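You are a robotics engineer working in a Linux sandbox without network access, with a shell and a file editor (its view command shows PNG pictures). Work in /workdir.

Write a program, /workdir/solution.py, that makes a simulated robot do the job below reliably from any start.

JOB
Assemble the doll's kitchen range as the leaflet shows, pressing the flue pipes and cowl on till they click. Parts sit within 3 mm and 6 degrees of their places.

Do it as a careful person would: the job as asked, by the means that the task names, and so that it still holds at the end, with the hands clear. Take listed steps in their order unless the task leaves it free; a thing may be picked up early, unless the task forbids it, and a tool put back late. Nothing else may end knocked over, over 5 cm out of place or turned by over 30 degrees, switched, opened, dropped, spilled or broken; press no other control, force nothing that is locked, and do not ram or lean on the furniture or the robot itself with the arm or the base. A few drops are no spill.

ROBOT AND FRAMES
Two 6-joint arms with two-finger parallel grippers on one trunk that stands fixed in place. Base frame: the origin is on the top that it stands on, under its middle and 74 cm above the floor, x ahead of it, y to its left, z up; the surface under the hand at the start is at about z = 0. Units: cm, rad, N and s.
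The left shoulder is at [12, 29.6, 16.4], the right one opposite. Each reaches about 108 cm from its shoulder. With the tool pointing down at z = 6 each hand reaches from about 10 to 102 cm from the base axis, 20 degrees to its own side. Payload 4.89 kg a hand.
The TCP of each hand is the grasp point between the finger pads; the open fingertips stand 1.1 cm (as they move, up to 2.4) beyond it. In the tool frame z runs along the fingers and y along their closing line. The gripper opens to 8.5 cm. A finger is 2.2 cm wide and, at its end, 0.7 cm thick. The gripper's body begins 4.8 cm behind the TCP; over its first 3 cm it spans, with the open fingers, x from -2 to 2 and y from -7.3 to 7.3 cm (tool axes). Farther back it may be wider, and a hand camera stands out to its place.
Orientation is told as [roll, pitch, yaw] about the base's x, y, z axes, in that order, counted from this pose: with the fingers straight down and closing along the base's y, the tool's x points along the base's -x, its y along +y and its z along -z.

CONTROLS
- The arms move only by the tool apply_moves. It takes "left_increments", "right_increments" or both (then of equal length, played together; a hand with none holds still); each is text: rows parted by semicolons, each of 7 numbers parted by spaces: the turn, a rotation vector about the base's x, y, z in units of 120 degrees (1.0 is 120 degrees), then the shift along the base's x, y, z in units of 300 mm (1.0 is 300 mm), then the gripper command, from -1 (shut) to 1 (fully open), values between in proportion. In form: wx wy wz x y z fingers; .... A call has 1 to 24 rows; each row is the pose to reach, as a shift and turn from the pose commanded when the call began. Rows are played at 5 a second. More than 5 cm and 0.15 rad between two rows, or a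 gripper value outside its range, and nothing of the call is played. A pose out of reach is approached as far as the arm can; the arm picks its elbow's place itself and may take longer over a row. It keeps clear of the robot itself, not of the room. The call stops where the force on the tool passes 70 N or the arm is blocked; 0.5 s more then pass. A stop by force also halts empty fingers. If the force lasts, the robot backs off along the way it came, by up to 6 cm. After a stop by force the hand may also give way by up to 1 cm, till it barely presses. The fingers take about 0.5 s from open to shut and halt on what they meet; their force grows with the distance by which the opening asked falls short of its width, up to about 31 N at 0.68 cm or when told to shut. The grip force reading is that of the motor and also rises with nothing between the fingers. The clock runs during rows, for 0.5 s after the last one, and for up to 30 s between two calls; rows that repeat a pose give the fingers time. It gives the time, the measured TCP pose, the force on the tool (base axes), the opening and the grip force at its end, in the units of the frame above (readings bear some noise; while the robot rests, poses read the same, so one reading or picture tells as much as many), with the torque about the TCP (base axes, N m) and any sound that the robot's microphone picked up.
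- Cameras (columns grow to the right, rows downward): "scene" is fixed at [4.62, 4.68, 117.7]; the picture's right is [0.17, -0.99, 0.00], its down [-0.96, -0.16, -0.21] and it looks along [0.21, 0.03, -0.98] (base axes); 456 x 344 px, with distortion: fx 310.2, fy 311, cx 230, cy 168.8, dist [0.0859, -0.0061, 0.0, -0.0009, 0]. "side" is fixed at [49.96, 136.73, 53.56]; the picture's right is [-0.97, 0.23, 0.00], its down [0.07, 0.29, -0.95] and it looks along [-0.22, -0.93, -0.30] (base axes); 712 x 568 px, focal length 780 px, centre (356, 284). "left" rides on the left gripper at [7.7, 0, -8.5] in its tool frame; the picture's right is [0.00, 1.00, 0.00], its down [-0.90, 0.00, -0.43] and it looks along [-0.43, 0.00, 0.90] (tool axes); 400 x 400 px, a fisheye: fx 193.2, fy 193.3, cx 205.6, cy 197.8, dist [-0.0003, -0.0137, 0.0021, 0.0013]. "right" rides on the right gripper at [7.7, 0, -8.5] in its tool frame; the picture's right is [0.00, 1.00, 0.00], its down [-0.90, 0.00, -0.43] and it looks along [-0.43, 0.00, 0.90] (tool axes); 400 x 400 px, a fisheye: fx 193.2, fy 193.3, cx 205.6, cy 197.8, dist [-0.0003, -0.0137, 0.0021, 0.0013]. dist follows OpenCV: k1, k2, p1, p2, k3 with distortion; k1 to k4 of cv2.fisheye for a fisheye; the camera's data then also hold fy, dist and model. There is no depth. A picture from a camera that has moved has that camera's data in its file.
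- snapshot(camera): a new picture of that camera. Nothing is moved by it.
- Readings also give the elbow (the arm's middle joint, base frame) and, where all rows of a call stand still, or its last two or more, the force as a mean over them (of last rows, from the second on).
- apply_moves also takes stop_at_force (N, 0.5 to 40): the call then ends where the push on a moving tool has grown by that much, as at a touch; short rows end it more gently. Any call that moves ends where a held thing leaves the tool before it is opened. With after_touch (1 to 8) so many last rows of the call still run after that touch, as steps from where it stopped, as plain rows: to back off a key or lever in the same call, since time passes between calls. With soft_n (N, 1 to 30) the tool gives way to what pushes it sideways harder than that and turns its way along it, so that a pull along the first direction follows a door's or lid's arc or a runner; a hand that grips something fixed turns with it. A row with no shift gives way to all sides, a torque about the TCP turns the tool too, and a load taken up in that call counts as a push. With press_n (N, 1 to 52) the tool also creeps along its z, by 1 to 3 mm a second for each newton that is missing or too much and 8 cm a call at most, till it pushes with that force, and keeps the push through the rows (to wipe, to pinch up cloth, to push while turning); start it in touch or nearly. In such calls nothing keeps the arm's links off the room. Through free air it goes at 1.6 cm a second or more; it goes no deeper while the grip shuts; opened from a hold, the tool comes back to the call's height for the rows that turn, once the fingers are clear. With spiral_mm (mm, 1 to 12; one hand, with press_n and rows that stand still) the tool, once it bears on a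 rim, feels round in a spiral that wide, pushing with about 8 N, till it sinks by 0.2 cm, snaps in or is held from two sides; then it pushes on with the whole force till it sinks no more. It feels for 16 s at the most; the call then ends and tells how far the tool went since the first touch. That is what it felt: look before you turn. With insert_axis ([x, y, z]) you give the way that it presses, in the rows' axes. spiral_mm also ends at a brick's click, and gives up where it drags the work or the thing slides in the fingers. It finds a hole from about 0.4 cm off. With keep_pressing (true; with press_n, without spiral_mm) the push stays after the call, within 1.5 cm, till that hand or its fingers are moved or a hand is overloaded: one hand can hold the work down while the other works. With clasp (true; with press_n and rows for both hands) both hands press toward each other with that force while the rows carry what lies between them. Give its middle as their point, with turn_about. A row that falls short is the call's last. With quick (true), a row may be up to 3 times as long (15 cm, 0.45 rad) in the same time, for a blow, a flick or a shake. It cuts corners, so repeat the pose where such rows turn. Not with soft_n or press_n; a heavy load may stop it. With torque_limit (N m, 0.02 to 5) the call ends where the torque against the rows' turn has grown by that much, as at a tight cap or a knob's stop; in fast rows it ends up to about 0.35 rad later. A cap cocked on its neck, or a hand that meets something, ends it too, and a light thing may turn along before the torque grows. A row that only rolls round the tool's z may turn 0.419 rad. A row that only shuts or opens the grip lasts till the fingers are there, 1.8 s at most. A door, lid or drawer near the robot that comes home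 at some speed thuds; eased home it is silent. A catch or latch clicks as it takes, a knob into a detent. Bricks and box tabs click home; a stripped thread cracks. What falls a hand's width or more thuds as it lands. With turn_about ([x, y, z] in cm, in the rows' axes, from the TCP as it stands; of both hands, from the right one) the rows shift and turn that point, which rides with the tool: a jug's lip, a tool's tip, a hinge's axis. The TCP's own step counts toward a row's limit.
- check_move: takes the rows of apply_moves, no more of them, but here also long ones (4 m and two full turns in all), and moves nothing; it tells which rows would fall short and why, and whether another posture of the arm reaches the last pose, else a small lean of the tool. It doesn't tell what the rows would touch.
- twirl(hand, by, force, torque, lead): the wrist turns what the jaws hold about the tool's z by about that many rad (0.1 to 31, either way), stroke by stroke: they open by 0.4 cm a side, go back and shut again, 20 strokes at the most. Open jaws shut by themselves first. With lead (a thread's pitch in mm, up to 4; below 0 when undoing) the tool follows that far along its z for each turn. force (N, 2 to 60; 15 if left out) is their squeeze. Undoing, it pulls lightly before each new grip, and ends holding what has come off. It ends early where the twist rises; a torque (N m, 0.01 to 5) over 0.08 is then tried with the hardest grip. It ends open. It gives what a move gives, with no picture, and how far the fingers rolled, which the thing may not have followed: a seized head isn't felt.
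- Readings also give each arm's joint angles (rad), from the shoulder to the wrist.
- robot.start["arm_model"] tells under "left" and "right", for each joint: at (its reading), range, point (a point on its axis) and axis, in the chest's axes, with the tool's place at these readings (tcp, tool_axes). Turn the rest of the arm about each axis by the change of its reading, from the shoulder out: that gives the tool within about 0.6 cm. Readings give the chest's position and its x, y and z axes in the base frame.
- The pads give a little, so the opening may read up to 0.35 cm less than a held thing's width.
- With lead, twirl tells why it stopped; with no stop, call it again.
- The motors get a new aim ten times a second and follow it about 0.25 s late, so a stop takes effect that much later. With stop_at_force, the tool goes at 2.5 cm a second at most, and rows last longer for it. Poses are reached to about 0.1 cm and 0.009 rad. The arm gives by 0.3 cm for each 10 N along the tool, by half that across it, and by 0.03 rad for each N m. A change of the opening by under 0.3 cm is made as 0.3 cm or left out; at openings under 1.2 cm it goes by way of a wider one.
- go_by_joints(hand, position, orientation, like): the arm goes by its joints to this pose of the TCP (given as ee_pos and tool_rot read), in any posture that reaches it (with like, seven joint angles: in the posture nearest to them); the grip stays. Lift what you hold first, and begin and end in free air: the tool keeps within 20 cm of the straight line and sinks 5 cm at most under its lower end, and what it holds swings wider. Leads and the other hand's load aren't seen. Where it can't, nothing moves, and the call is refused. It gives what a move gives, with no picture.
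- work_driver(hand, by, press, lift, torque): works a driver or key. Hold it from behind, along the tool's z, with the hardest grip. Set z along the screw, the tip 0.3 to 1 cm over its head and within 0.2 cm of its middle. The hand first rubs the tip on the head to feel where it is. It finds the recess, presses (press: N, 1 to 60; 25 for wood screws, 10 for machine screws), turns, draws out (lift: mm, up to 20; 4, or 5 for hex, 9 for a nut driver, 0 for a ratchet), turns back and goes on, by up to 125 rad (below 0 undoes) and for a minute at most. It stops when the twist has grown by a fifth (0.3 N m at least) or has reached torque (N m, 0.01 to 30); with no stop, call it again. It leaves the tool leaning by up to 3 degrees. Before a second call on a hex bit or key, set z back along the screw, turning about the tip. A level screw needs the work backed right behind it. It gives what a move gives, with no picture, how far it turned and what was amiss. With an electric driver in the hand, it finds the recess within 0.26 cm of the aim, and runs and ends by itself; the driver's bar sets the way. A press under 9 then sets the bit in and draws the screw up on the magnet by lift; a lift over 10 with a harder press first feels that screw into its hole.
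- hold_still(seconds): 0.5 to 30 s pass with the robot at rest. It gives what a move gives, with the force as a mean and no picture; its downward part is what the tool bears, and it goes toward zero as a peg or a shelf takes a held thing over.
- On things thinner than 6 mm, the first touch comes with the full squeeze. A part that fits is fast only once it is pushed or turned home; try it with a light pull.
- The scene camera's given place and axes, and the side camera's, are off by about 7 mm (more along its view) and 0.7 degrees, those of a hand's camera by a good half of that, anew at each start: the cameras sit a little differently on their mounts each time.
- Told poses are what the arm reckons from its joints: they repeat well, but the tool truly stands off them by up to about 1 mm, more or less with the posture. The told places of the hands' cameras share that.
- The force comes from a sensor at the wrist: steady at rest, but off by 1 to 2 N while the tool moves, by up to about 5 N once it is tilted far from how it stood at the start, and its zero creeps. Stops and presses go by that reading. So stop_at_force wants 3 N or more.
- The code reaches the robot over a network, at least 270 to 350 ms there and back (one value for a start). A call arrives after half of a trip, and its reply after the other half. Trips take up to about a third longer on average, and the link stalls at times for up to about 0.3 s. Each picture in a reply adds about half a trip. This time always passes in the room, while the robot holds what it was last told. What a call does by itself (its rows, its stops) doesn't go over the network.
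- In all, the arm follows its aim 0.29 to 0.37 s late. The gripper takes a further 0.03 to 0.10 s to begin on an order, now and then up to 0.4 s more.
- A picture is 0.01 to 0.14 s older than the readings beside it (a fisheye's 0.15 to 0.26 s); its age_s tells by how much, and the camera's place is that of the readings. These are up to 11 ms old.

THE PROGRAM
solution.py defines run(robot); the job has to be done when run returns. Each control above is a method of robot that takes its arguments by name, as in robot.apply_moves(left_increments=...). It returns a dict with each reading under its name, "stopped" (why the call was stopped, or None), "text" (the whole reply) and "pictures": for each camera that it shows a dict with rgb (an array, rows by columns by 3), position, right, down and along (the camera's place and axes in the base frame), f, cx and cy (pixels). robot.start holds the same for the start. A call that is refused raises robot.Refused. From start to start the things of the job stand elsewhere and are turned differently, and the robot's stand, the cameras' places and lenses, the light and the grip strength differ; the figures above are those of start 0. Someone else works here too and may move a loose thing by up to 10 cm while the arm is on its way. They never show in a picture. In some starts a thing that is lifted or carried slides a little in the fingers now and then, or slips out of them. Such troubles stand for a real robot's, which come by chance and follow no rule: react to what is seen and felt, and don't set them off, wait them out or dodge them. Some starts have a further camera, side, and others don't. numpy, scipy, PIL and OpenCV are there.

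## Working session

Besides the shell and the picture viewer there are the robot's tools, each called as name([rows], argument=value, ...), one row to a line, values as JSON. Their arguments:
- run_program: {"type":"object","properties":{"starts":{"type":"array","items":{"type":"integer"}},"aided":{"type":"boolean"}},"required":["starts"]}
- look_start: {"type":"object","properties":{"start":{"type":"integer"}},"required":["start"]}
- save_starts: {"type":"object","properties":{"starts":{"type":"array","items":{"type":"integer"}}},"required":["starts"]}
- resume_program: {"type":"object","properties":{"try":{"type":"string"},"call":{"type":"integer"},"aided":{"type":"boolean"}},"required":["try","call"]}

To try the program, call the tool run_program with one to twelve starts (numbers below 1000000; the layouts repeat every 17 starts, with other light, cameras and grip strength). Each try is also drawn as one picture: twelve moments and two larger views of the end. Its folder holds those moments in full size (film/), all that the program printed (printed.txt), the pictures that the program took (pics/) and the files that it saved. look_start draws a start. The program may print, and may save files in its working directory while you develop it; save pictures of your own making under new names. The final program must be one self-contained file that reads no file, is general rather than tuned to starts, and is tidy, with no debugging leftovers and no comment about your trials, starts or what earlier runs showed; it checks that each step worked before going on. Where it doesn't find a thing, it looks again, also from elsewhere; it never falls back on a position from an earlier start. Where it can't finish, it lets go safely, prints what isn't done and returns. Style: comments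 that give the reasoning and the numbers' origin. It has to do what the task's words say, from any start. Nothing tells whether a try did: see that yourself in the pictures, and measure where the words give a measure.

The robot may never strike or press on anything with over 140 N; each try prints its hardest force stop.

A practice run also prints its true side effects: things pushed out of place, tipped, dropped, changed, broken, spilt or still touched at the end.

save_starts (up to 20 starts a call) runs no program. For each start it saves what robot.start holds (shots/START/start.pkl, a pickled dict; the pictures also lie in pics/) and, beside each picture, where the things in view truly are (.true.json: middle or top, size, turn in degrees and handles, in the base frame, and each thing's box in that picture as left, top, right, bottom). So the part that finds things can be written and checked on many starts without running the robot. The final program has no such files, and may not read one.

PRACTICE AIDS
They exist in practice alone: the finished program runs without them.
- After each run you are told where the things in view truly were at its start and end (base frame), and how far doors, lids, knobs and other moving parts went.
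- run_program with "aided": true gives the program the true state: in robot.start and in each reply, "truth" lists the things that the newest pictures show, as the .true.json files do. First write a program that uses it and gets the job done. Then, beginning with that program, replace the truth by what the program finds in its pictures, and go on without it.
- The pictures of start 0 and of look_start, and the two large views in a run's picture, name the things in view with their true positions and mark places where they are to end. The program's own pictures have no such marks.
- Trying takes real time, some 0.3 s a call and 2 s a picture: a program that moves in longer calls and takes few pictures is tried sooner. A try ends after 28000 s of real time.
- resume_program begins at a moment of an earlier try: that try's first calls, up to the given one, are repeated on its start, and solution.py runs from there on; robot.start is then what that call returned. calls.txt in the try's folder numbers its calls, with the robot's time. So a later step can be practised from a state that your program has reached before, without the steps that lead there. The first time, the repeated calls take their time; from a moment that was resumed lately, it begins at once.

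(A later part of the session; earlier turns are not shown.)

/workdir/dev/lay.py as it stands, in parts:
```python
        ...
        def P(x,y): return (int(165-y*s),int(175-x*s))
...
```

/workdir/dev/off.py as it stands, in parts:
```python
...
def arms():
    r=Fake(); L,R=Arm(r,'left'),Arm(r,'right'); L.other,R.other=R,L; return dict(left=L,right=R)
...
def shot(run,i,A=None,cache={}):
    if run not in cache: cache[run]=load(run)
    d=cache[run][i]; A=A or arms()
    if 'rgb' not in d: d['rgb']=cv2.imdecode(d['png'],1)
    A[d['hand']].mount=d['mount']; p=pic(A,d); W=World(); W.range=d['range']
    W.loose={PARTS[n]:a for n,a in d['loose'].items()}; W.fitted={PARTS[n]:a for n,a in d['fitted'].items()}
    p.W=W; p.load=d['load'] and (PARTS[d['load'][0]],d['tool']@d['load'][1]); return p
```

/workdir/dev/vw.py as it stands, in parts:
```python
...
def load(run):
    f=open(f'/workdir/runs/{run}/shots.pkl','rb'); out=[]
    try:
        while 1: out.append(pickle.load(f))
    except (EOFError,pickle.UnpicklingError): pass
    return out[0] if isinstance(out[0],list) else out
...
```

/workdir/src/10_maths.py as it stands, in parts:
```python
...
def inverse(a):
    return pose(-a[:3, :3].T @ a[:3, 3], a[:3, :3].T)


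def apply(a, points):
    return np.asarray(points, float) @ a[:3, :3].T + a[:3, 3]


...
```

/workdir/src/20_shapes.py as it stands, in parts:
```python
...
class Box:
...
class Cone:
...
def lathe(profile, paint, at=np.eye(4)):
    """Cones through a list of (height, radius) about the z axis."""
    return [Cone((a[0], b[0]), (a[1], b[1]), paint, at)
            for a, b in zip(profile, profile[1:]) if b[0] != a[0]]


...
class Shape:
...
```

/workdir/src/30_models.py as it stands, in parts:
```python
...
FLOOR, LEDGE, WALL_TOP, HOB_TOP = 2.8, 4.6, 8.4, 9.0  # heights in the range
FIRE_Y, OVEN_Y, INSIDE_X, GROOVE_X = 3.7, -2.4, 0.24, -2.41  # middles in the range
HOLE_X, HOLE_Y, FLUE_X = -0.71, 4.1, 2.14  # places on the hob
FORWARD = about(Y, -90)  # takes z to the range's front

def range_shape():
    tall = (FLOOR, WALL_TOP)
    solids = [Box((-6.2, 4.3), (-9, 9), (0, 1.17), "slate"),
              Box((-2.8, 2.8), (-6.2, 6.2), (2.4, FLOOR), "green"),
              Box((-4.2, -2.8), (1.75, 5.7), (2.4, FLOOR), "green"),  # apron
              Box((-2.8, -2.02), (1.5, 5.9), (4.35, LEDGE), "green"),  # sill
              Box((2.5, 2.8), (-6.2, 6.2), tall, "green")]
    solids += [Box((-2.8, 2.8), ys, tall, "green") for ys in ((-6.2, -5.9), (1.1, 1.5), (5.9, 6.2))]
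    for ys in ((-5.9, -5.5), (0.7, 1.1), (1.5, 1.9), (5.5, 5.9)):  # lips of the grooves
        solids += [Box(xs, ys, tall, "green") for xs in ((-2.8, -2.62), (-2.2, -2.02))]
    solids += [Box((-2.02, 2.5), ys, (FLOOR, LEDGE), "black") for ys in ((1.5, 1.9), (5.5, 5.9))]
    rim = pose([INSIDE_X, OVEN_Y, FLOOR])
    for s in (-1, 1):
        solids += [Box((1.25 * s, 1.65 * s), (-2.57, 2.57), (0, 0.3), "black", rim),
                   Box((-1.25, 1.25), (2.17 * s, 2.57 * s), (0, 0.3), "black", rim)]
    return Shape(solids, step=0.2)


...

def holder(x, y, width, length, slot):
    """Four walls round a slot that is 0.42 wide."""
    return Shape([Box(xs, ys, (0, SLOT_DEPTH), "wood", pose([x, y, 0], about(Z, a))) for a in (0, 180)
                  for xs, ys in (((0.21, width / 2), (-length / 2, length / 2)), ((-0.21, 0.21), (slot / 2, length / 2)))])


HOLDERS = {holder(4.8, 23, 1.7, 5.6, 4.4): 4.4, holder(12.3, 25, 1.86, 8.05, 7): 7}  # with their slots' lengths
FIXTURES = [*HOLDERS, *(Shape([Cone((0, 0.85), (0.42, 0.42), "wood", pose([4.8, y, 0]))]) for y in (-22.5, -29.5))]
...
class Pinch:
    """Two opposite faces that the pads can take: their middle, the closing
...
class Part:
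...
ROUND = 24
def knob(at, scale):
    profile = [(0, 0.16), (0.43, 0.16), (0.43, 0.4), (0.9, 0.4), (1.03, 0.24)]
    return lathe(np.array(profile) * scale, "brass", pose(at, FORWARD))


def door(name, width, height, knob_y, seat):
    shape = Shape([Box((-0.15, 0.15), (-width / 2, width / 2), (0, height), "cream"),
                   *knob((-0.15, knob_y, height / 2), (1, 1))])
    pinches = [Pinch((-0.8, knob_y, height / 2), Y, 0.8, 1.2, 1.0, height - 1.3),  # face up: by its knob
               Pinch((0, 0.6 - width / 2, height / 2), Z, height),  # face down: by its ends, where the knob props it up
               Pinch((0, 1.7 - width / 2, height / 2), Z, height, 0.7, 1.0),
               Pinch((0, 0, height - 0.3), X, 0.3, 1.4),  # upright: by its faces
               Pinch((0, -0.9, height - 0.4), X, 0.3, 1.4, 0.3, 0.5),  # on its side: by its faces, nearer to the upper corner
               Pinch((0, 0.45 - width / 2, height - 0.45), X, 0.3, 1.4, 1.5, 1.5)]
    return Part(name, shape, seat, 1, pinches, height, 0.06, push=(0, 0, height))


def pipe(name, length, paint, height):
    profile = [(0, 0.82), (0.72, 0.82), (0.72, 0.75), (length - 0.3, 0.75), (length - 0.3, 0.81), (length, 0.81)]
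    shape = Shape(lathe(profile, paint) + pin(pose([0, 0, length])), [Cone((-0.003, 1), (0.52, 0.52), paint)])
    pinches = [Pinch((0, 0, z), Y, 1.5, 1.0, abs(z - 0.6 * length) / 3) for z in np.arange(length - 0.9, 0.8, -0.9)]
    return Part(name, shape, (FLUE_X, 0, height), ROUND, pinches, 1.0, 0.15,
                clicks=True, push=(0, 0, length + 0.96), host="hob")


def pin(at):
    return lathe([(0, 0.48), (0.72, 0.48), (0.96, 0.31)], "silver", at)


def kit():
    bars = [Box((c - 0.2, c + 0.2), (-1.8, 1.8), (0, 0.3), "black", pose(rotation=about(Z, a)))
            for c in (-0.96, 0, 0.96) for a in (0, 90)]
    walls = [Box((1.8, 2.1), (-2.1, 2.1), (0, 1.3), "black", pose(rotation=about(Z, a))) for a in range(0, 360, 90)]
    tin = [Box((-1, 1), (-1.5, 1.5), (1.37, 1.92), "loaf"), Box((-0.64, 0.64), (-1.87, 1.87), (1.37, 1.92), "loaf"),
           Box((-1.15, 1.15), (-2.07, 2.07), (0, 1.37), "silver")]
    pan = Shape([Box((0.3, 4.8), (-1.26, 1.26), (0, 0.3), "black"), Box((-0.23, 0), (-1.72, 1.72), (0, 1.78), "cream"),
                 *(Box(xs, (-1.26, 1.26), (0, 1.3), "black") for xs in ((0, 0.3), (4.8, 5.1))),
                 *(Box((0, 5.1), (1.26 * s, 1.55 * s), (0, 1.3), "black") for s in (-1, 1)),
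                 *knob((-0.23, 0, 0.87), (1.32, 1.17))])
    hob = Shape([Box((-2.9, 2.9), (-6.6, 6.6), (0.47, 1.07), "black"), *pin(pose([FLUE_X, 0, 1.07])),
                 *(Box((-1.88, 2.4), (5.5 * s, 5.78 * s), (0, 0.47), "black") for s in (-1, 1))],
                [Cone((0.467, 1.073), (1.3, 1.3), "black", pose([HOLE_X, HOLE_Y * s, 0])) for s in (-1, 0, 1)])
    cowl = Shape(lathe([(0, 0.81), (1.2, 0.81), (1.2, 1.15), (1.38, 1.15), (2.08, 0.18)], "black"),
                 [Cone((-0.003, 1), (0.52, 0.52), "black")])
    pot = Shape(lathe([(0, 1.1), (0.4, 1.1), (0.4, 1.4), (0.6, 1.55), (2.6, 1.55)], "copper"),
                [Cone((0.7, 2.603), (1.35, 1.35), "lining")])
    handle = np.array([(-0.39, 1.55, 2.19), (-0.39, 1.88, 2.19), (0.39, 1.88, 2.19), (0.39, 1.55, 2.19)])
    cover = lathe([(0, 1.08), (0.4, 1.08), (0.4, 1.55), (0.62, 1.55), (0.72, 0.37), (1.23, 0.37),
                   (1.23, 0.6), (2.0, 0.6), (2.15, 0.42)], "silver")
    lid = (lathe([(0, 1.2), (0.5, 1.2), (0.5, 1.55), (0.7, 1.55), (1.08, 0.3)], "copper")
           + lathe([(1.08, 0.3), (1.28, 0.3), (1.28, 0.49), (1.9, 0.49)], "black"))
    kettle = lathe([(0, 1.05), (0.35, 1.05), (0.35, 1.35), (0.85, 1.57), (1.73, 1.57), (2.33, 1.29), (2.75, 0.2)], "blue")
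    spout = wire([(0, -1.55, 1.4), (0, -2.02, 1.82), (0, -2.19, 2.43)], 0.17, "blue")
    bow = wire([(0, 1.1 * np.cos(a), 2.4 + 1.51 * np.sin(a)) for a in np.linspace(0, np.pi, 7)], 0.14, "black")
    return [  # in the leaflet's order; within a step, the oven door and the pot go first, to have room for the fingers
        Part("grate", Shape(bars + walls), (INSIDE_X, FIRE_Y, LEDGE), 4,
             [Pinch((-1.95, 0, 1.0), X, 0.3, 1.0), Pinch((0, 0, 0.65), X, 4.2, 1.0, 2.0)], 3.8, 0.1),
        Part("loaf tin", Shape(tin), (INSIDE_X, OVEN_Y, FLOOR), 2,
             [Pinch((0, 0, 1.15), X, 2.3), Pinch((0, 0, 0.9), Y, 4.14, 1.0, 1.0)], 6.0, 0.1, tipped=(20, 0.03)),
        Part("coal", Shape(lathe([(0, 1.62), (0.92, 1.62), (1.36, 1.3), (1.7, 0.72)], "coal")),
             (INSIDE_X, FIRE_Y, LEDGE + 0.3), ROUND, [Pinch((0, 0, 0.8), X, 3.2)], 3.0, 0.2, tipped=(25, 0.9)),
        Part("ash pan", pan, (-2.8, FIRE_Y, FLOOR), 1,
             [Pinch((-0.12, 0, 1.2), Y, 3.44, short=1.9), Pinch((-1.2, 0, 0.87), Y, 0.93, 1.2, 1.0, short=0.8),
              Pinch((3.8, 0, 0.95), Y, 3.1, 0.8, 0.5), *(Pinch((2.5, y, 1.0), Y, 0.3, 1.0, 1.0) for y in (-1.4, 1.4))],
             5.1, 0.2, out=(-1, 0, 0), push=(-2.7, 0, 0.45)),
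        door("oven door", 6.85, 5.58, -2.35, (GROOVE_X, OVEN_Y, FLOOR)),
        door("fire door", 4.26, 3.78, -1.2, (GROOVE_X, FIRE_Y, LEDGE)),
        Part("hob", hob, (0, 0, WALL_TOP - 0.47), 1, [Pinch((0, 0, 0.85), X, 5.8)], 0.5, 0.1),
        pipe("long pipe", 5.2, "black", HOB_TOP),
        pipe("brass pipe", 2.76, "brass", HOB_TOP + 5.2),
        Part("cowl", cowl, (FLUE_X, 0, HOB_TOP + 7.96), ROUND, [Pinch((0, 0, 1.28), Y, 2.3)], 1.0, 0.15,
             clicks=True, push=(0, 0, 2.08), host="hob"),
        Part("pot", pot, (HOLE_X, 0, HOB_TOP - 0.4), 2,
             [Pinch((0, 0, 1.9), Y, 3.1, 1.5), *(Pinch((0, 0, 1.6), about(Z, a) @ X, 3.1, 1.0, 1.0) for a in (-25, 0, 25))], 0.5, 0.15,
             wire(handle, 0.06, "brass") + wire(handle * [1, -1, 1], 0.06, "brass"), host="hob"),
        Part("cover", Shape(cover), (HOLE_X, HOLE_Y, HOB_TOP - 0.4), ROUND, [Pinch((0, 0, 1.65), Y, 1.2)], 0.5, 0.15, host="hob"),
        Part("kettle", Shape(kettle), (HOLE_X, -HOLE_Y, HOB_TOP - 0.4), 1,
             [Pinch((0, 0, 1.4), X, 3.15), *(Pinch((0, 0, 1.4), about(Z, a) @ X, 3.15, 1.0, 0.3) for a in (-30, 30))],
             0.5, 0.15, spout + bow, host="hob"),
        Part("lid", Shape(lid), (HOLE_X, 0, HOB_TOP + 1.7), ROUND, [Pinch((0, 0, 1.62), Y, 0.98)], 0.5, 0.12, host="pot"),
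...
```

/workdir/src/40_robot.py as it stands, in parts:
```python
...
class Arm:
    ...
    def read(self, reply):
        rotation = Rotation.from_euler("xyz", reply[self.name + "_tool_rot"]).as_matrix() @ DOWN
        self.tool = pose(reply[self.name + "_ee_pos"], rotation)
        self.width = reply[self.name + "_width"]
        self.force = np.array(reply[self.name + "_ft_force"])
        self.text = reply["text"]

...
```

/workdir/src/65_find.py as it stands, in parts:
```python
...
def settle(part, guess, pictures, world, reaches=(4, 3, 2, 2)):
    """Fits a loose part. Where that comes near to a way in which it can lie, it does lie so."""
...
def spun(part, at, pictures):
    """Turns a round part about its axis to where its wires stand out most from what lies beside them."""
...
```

run_program(starts=[12], aided=true)

```text
start 12: the program ran to its end; ended at 200 s after 116 calls; force stops 0; side effects: none; picture: runs/016_start12/film.png
truly, at the start (base frame, cm): fire grate middle [19.9, 33.8, 1.6], turned -123.0 degrees; glowing coal heap middle [25.4, 23.3, 1.8], turned 151.0 degrees; loaf tin middle [19.1, 24.9, 2.0], turned -4.0 degrees; ash pan middle [30.1, 12.0, 1.8], turned -90.0 degrees; fire door panel middle [41.7, 24.5, 1.3], turned -115.0 degrees; oven door panel middle [37.0, 22.0, 3.7], turned -90.0 degrees; hob plate middle [39.1, 9.5, 1.9], turned -90.0 degrees; hotplate cover middle [13.9, -7.1, 1.1], turned 97.0 degrees; stew pot middle [12.7, -16.3, 1.3], turned -41.0 degrees; stew pot lid middle [21.2, -27.1, 1.9], turned -25.0 degrees; tiny kettle middle [36.9, -2.7, 3.0], turned 87.0 degrees; long flue pipe middle [31.8, -10.0, 1.7], turned 149.0 degrees; brass flue pipe middle [27.4, -29.1, 1.7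], turned 100.0 degrees; flue cowl middle [39.9, -14.4, 2.0], turned 138.0 degrees; range leaflet middle [61.4, -4.3, 13.3], turned -90.0 degrees; beige project board middle [33.5, -3.0, 1.1], turned -90.0 degrees
truly, at the end (base frame, cm): fire grate middle [19.9, 33.8, 1.6], turned -123.0 degrees; glowing coal heap middle [25.4, 23.3, 1.8], turned 151.0 degrees; loaf tin middle [19.1, 24.9, 2.0], turned -4.0 degrees; ash pan middle [30.1, 12.0, 1.8], turned -90.0 degrees; fire door panel middle [41.9, 24.4, 1.3], turned -123.0 degrees; oven door panel middle [37.0, 22.0, 3.7], turned -90.0 degrees; hob plate middle [39.1, 9.5, 1.9], turned -90.0 degrees; hotplate cover middle [13.9, -7.1, 1.1], turned 97.0 degrees; stew pot middle [12.7, -16.3, 1.3], turned -41.0 degrees; stew pot lid middle [21.2, -27.1, 1.9], turned -25.0 degrees; tiny kettle middle [37.0, -2.6, 3.0], turned 86.0 degrees; long flue pipe middle [31.8, -10.1, 1.7], turned 149.0 degrees; brass flue pipe middle [27.4, -29.1, 1.7], turned 100.0 degrees; flue cowl middle [41.5, -14.6, 2.0], turned 111.0 degrees; beige project board middle [33.5, -3.0, 1.1], turned -90.0 degrees; range body middle [24.3, -3.0, 5.1], turned -90.0 degrees
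glowing coal heap rows tip z 2.57 top 2.6 F [-1.  -0.9  3.7] [-1.9 -0.1  5.3] hand [0.98 0.02 0.  ] part [1. 0. 0.] 151.0 151.0 0 0
glowing coal heap press tip z 2.54 top 2.6 F [ 0.3 -0.3  0.2] [ 2.4 -0.5  6. ] hand [-0.95 -0.03  0.  ] part [-1.  0.  0.] 151.0 151.0 0 0
fire door panel rows tip z 2.31 top 2.6 F [ 0.2 -1.1  3.4] [ 0.4 -0.9  0.4] hand [ 0.02  2.05 -0.11] part [0.  0.1 0. ] -115.0 -115.0 90 90
fire door panel press tip z 2.27 top 2.6 F [-1.2  0.5  0.7] [-1.3  0.4  0.6] hand [-0.08 -1.95 -0.3 ] part [ 0.2 -0.2  0. ] -115.0 -123.0 90 90
tiny kettle rows tip z 4.97 top 5.1 F [-0.8  1.   4.6] [ 0.4 -0.3  4.3] hand [ 2.   -0.01 -0.02] part [-0.3 -0.2  0. ] 87.0 85.0 0 0
tiny kettle press tip z 4.97 top 5.1 F [-0.3  1.   0.6] [0.  0.8 2. ] hand [-1.99  0.03  0.03] part [0.4 0.3 0. ] 85.0 86.0 0 0
long flue pipe rows tip z 2.43 top 2.8 F [ 0.2 -0.6  1.8] [-1.7 -3.2  3.6] hand [-0.1   1.85  0.03] part [0.5 1.6 0. ] 149.0 149.0 89 89
long flue pipe press tip z 2.44 top 2.8 F [1.3 0.5 0.6] [1.8 2.1 2.4] hand [ 0.04 -1.93  0.02] part [-0.5 -1.7  0. ] 149.0 149.0 89 89
flue cowl rows tip z 2.96 top 3.0 F [0.3 0.2 3.1] [0.4 1.5 8.4] hand [2.02 0.06 0.23] part [ 3.  -0.2 -0.2] 138.0 35.0 0 144
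flue cowl press tip z 3.11 top 3.6 F [-0.1  0.3  0.7] [ 0.2  0.4 -0.1] hand [-1.94  0.01 -0.12] part [-1.4  0.   0.2] 35.0 111.0 144 75
```

```bash
cd /workdir; for p in "ash pan" "oven door" hob; do echo "## $p"; N=4 ./py dev/part.py 12 "$p" | grep -v '^[0-9]*:$' | sed -E 's/ +[0-9]+ p([0-9]+) c[0-9]+/p\1/' | cut -c1-190; done
```

```text
## ash pan
p46 right True (-1.2 0 0.8) 2.3 9.5 0.0 w0.93 4.30 4.36 4.39 4.39 4.14 4.23 4.02 4.41 4.39 !p57 the ash pan did not go in down 
p59 right True (-1.2 0 0.8) 1.6 0.9 0.0 w0.93 -0.02 push True 0.08 SEAT (-0.07 -0.00 0.00) yaw -90.00 tilt 0 chk 0.75 
p42 right True (-0.1 0 1.2) 0.0 14.4 15.0 w3.47 0.03 push True 0.14 SEAT (-0.16 0.01 -0.00) yaw -90.00 tilt 0 chk 0.81 
p50 right True (-0.1 0 1.2) 0.6 0.5 0.0 w3.47 -0.01 push True 0.09 SEAT (-0.05 -0.03 -0.01) yaw -90.00 tilt 0 chk 0.82 
58:insp?p53 
p56 right True (-0.1 0 1.2) 0.0 16.0 15.0 w3.44 -0.02 push True -0.01 SEAT (-0.03 -0.03 0.04) yaw -90.00 tilt 0 chk 0.79 
p45 right False (3.8 0 0.9) 0.5 3.4 0.1 w3.50 !p46 the ash pan was not grippe 
p49 right False (3.8 0 0.9) 0.5 1.2 0.1 w3.46 !p50 the ash pan was not grippe 
p51 right False (3.8 0 0.9) 0.8 0.9 0.1 w3.46 !p52 the ash pan was not grippe 
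p53 right False (3.8 0 0.9) 0.8 0.7 0.1 w3.46 !p54 the ash pan was not grippe  ...4 more
p56 left True (-0.1 0 1.2) 0.0 14.1 15.0 w3.44 -0.00 push True -0.03 SEAT (0.05 0.04 -0.01) yaw -90.00 tilt 0 chk 0.84 
p59 right True (-0.1 0 1.2) 0.6 0.8 0.0 w3.43 -0.06 push True 0.07 SEAT (-0.05 -0.02 -0.01) yaw -90.00 tilt 0 chk 0.76 
p46 right True (-0.1 0 1.2) 0.0 14.2 15.0 w3.47 0.03 push True 0.10 SEAT (-0.12 0.14 0.01) yaw -90.00 tilt 0 chk 0.82 
p80 right True (-1.2 0 0.8) 2.3 14.6 15.0 w0.92 !p82 the held thing left the to insp?p83 
p86 right True (-0.1 0 1.2) 0.0 14.9 15.0 w3.46 3.03 2.95 3.35 0.06 push True 0.16 SEAT (-0.08 -0.08 -0.01) yaw -90.00 tilt 0 chk 0.81 
p45 right True (-0.1 0 1.2) 0.6 6.4 0.0 w3.51 3.05 3.18 3.34 1.07 push True 0.09 SEAT (-0.03 -0.09 -0.03) yaw -91.00 tilt 0 chk 0.78 
p55 right True (-0.1 0 1.2) 0.6 6.9 0.0 w3.48 3.24 3.26 3.26 2.40 3.43 2.88 3.35 0.37 push True 0.04 SEAT (0.00 -0.14 -0.03) yaw -91.00 tilt 0 chk 0.78 
## oven door
p65 right True (0 0 5.2) 0.0 0.6 0.0 w0.33 0.10 SEAT (-0.03 -0.04 -0.01) yaw -91.00 tilt 0 chk 0.70 
p48 right True (0 0 5.2) 0.0 1.5 0.0 w0.31 0.05 SEAT (0.11 0.04 0.00) yaw -90.00 tilt 0 chk 0.80 
p56 right True (0 0 5.2) 0.0 0.9 0.0 w0.31 5.55 1.05 push True -0.13 SEAT (-0.02 0.01 -0.06) yaw -90.00 tilt 0 chk 0.78 
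p62 right True (0 0 5.2) 0.0 0.7 0.0 w0.32 0.09 SEAT (0.03 0.03 0.01) yaw -90.00 tilt 0 chk 0.64 
p65 right True (0 0 5.2) 0.0 0.4 0.0 w0.30 5.66 0.11 SEAT (-0.00 -0.02 0.03) yaw -90.00 tilt 0 chk 0.78 
p62 left True (0 0 5.2) 0.0 5.6 0.0 w0.35 0.13 SEAT (0.01 -0.03 0.00) yaw -90.00 tilt 0 chk 0.81 
p67 right True (0 0 5.2) 0.0 3.4 0.0 w0.32 !p68 the held thing left the to insp?p69 insp?p72 !p75 no grasp was found for the !p76 no grasp was found for the !p77 no grasp was found for the i
p52 right True (0 0 5.2) 0.0 1.1 0.0 w0.31 0.06 SEAT (0.02 0.06 0.00) yaw -90.00 tilt 0 chk 0.83 
p95 right True (0 0 5.2) 0.0 2.9 0.0 w0.33 0.05 SEAT (0.10 0.09 -0.03) yaw -90.00 tilt 0 chk 0.78 
p56 right True (0 0 5.2) 0.0 1.0 0.0 w0.31 0.09 SEAT (0.14 -0.05 0.01) yaw -91.00 tilt 0 chk 0.69 
p68 right True (0 0 5.2) 0.0 0.8 0.0 w0.32 5.47 1.06 push True -0.08 SEAT (0.01 0.03 -0.01) yaw -90.00 tilt 0 chk 0.70 
## hob
p119 right True (0 0 0.8) 0.3 0.5 0.0 w5.80 0.06 SEAT (0.01 0.01 -0.07) yaw -91.00 tilt 0 chk 0.79 
p108 left True (0 0 0.8) 0.3 0.6 0.0 w5.81 SLID(p111) 0.36 0.09 SEAT (-0.08 0.09 -0.08) yaw -90.00 tilt 0 chk 0.80 
p118 right True (0 0 0.8) 0.3 0.3 0.0 w5.80 0.17 SEAT (-0.04 0.00 -0.09) yaw -90.00 tilt 0 chk 0.84 
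p197 right True (0 0 0.8) 0.3 0.3 0.0 w5.79 SLID(p199) 0.41 0.13 SEAT (-0.02 0.04 -0.06) yaw -90.00 tilt 0 chk 0.78 
p119 left True (0 0 0.8) 0.3 0.6 0.0 w5.81 0.46 0.05 SEAT (-0.10 -0.02 -0.03) yaw -90.00 tilt 0 chk 0.78 
p195 left True (0 0 0.8) 0.3 0.2 0.0 w5.79 0.43 0.04 SEAT (-0.16 -0.04 -0.10) yaw -90.00 tilt 0 chk 0.84 
p109 right True (0 0 0.8) 0.3 0.4 0.0 w5.81 0.44 0.10 SEAT (-0.06 0.06 -0.05) yaw -90.00 tilt 0 chk 0.82 
p122 left True (0 0 0.8) 0.3 0.1 0.0 w5.81 !p123 the held thing left the to 
p125 left True (0 0 0.8) 0.3 0.7 0.0 w5.81 !p126 the held thing left the to 
p128 left True (0 0 0.8) 0.6 0.5 0.0 w5.81 0.02 SEAT (-0.09 -0.02 -0.08) yaw -90.00 tilt 0 chk 0.83 
p176 right True (0 0 0.8) 0.3 0.9 0.0 w5.81 0.49 0.13 SEAT (-0.10 0.05 -0.05) yaw -91.00 tilt 0 chk 0.78 
p83 right True (0 0 0.8) 0.3 0.4 0.0 w5.80 0.07 SEAT (-0.00 0.02 -0.07) yaw -90.00 tilt 0 chk 0.80 
```

```bash
cd /workdir; cp -r src /tmp/src_012; mkdir -p dev/old; cp -r src dev/old/src_012; python3 - <<'EOF'
import re
s=open('src/30_models.py').read()
def rep(a,b,n=1):
    global s
    assert s.count(a)>=1,a
    s=s.replace(a,b)
rep("0.24, -2.41  #","0.24, -2.42  #")
rep("-0.71, 4.1, 2.14  #","-0.71, 4.12, 2.0  #")
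rep('Box((-6.2, 4.3), (-9, 9), (0, 1.17), "slate")','Box((-6.2, 4.35), (-9.05, 9.05), (0, 1.13), "slate")')
rep('''    """Four walls round a slot that is 0.42 wide."""''','''    """Four walls round a slot that is 0.36 wide."""''')
rep("def holder(x, y, width, length, slot):","def holder(x, y, length, slot):")
rep("(((0.21, width / 2), (-length / 2, length / 2)), ((-0.21, 0.21), (slot / 2, length / 2)))","(((0.18, 0.79), (-length / 2, length / 2)), ((-0.18, 0.18), (slot / 2, length / 2)))")
rep("holder(4.8, 23, 1.7, 5.6, 4.4): 4.4, holder(12.3, 25, 1.86, 8.05, 7): 7","holder(4.78, 23, 5.62, 4.42): 4.42, holder(12.28, 25, 8.2, 7): 7")
rep("height / 2), (1, 1))])","height / 2), (0.95, 0.88))])")
rep("Pinch((-0.8, knob_y, height / 2), Y, 0.8, 1.2","Pinch((-0.78, knob_y, height / 2), Y, 0.7, 1.2")
rep("profile = [(0, 0.82), (0.72, 0.82), (0.72, 0.75),","profile = [(0, 0.82), (0.52, 0.82), (0.52, 0.75),")
rep("[Cone((-0.003, 1), (0.52, 0.52), paint)]","[Cone((-0.003, 1), (0.55, 0.55), paint)]")
rep("def pipe(name, length, paint, height):","def pipe(name, length, paint, height, host):")
rep('''ROUND, pinches, 1.0, 0.15,
                clicks=True, push=(0, 0, length + 0.96), host="hob")''','''ROUND, pinches, PIN, 0.12,
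                clicks=True, push=(0, 0, length + PIN), host=host)''')
rep('lathe([(0, 0.48), (0.72, 0.48), (0.96, 0.31)], "silver", at)','lathe([(0, 0.5), (0.67, 0.5), (PIN, 0.37)], "silver", at)')
rep("FORWARD = about","PIN = 0.9  # length of the pins that take the flue's parts\nFORWARD = about")
a=s.index("    pan = Shape(["); b=s.index("    hob = Shape(")
s=s[:a]+'''    pan = Shape([Box((0.2, 4.9), (-1.5, 1.5), (0, 0.2), "black"), Box((-0.27, 0), (-1.7, 1.7), (0, 1.75), "cream"),
                 *(Box(xs, (-1.5, 1.5), (0, 1.2), "black") for xs in ((0, 0.2), (4.9, 5.1))),
                 *(Box((0, 5.1), (1.5 * s, 1.7 * s), (0, 1.2), "black") for s in (-1, 1)),
                 *knob((-0.27, 0, 0.82), (1.32, 1.15))])
'''+s[b:]
rep("Box((-2.9, 2.9), (-6.6, 6.6), (0.47, 1.07)","Box((-2.92, 2.92), (-6.62, 6.62), (0.47, 1.07)")
rep("Box((-1.88, 2.4),","Box((-1.88, 2.44),")
rep('lathe([(0, 0.81), (1.2, 0.81),','lathe([(0, 0.83), (1.2, 0.83),')
rep('[Cone((-0.003, 1), (0.52, 0.52), "black")])','[Cone((-0.003, 1), (0.55, 0.55), "black")])')
rep('[Cone((0.7, 2.603), (1.35, 1.35), "lining")]','[Cone((0.5, 2.603), (1.42, 1.42), "lining")]')
rep('Box((-1, 1), (-1.5, 1.5), (1.37, 1.92), "loaf"), Box((-0.64, 0.64), (-1.87, 1.87), (1.37, 1.92), "loaf")','Box((-1, 1), (-1.5, 1.5), (1.37, 1.87), "loaf"), Box((-0.64, 0.64), (-1.87, 1.87), (1.37, 1.87), "loaf")')
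rep('lathe([(0, 1.62), (0.92, 1.62), (1.36, 1.3), (1.7, 0.72)], "coal")','lathe([(0, 1.6), (0.88, 1.6), (1.44, 1.13), (1.68, 0.8)], "coal")')
rep('[Pinch((0, 0, 0.8), X, 3.2)]','[Pinch((0, 0, 0.8), X, 3.17)]')
rep('''[Pinch((-0.12, 0, 1.2), Y, 3.44, short=1.9), Pinch((-1.2, 0, 0.87), Y, 0.93, 1.2, 1.0, short=0.8),
              Pinch((3.8, 0, 0.95), Y, 3.1, 0.8, 0.5), *(Pinch((2.5, y, 1.0), Y, 0.3, 1.0, 1.0) for y in (-1.4, 1.4))],
             5.1, 0.2,''','''[Pinch((0, 0, 1.0), Y, 3.44, short=2.0), *(Pinch((x, 0, 0.9), Y, 3.44, 0.9, 0.5, 5.1) for x in (2.2, 3.8)),
              *(Pinch((2.5, y, 0.95), Y, 0.2, 1.1, 1.0, 5.1) for y in (-1.6, 1.6))],
             5.1, 0.1,''')
rep('door("oven door", 6.85, 5.58, -2.35,','door("oven door", 6.87, 5.56, -2.32,')
rep('door("fire door", 4.26, 3.78, -1.2,','door("fire door", 4.26, 3.78, -1.08,')
rep('Part("hob", hob, (0, 0, WALL_TOP - 0.47)','Part("hob", hob, (-0.04, 0, WALL_TOP - 0.47)')
rep('pipe("long pipe", 5.2, "black", HOB_TOP)','pipe("long pipe", 5.2, "black", HOB_TOP, "hob")')
rep('pipe("brass pipe", 2.76, "brass", HOB_TOP + 5.2)','pipe("brass pipe", 2.8, "brass", HOB_TOP + 5.2, "long pipe")')
rep('''(FLUE_X, 0, HOB_TOP + 7.96), ROUND, [Pinch((0, 0, 1.28), Y, 2.3)], 1.0, 0.15,
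             clicks=True, push=(0, 0, 2.08), host="hob")''','''(FLUE_X, 0, HOB_TOP + 8), ROUND, [Pinch((0, 0, 1.28), Y, 2.28)], PIN, 0.12,
             clicks=True, push=(0, 0, 2.08), host="brass pipe")''')
open('src/30_models.py','w').write(s)
EOF
cat > dev/t_spin.py <<'EOF'
# yaw of pot and kettle from inspect pictures against the truth
exec(open('dev/off.py').read())
for name in sys.argv[1:]:
  part=PARTS[name]
  for run in [d[14:] for d in sorted(glob.glob('/workdir/runs/012_*'))]:
    D=load(run); o=[]; grp=[]
    idx=[i for i,d in enumerate(D) if 'inspect' in d['tag'] and name in d['loose'] and np.linalg.norm(apply(inverse(d['tool']@d['mount']),apply(d['loose'][name],part.shape.centre))[:2])<9 and abs(np.linalg.norm((d['tool']@d['mount'])[:3,3]-apply(d['loose'][name],part.shape.centre))-17)<.3]
    for i in idx:
        if grp and grp[-1][-1]==i-1: grp[-1].append(i)
        else: grp.append([i])
    for g in grp[:4]:
        A=arms(); P=[shot(run,i,A,{run:D}) for i in g]; W=P[-1].W; t=P[-1].d['truth'][TRUE[name]]
        if t['tilt']>30: continue
        at,f=settle(part,W.loose[part],P,W); e=[]
        for Q in [[p] for p in P]+[P]:
            a=spun(part,at,Q); span=360/part.order; e.append('%d'%((np.degrees(np.arctan2(a[1,0],a[0,0]))-t['yaw']-90+span/2)%span-span/2))
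        o.append('p%d f%.2f %s'%(g[0],f,'/'.join(e)))
    print(name,run[9:],' | '.join(o),flush=True)
EOF
./py dev/t_spin.py pot kettle
```

```text
pot 51 p191 f0.62 0/-1/-1 | p196 f0.62 0/-3/-1 | p201 f0.69 0/-2/-2 | p206 f0.68 -1/-3/-1
pot 52 p163 f0.57 0/0/0 | p168 f0.52 2/-3/-3 | p173 f0.50 40/-1/0/0 | p179 f0.46 37/1/-22/27
pot 54 
pot 55 
pot 58 p223 f0.56 8/-3/8 | p228 f0.59 8/-3/6 | p233 f0.61 3/-2/0 | p238 f0.64 4/-3/-3
pot 59 
pot 60 p248 f0.60 1/-4/-2 | p253 f0.59 -4/-2/-4 | p258 f0.57 3/-2/-2 | p263 f0.54 0/-5/-3
pot 61 
pot 62 p166 f0.63 0/-2/0 | p171 f0.62 1/0/0 | p176 f0.68 0/-2/0 | p181 f0.64 -1/-1/-1
pot 64 p165 f0.65 0/-2/-2 | p170 f0.64 0/-3/0/-1 | p176 f0.65 0/1/0/0
pot 66 p202 f0.51 -1/-1/-1 | p207 f0.56 0/1/0 | p212 f0.58 0/0/0/0
pot 67 p115 f0.71 1/3/1 | p120 f0.63 1/1/1/1 | p126 f0.62 1/0/0/0 | p132 f0.61 0/2/0/0
kettle 51 
kettle 52 p169 f0.82 0/0 | p186 f0.83 0/0 | p191 f0.84 1/1 | p238 f0.76 0/0/0
kettle 54 
kettle 55 
kettle 58 
kettle 59 
kettle 60 
kettle 61 
kettle 62 p239 f0.81 -1/-1/-1 | p244 f0.80 0/0/0 | p249 f0.80 0/-1/-1 | p254 f0.81 0/0/0
kettle 64 p80 f0.75 -1/-1
kettle 66 p249 f0.76 2/-1/0
kettle 67 p172 f0.73 -1/-1/-1 | p177 f0.70 0/0/0 | p182 f0.64 0/-2/0 | p187 f0.67 -1/-3/-1
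```

```bash
cd /workdir && wc -l src/*.py dev/*.py
```

```text
    92 src/10_maths.py
   172 src/20_shapes.py
   187 src/30_models.py
   226 src/40_robot.py
   145 src/50_space.py
    92 src/55_world.py
   164 src/60_sight.py
   266 src/65_find.py
   163 src/70_plan.py
   387 src/80_job.py
    38 dev/base0.py
    66 dev/dims.py
    36 dev/e4.py
    39 dev/e5.py
    59 dev/kin0.py
    26 dev/lay.py
    50 dev/log.py
   133 dev/meas.py
    20 dev/mock.py
   136 dev/mv0.py
    36 dev/off.py
     1 dev/p0.py
    31 dev/p1.py
    27 dev/part.py
    28 dev/prb.py
    57 dev/prt.py
    16 dev/rng.py
    13 dev/show.py
    31 dev/t_bias.py
    23 dev/t_close.py
    37 dev/t_diag.py
    14 dev/t_find.py
    20 dev/t_plan.py
    15 dev/t_rests.py
    18 dev/t_spin.py
    26 dev/vw.py
  2890 total
```

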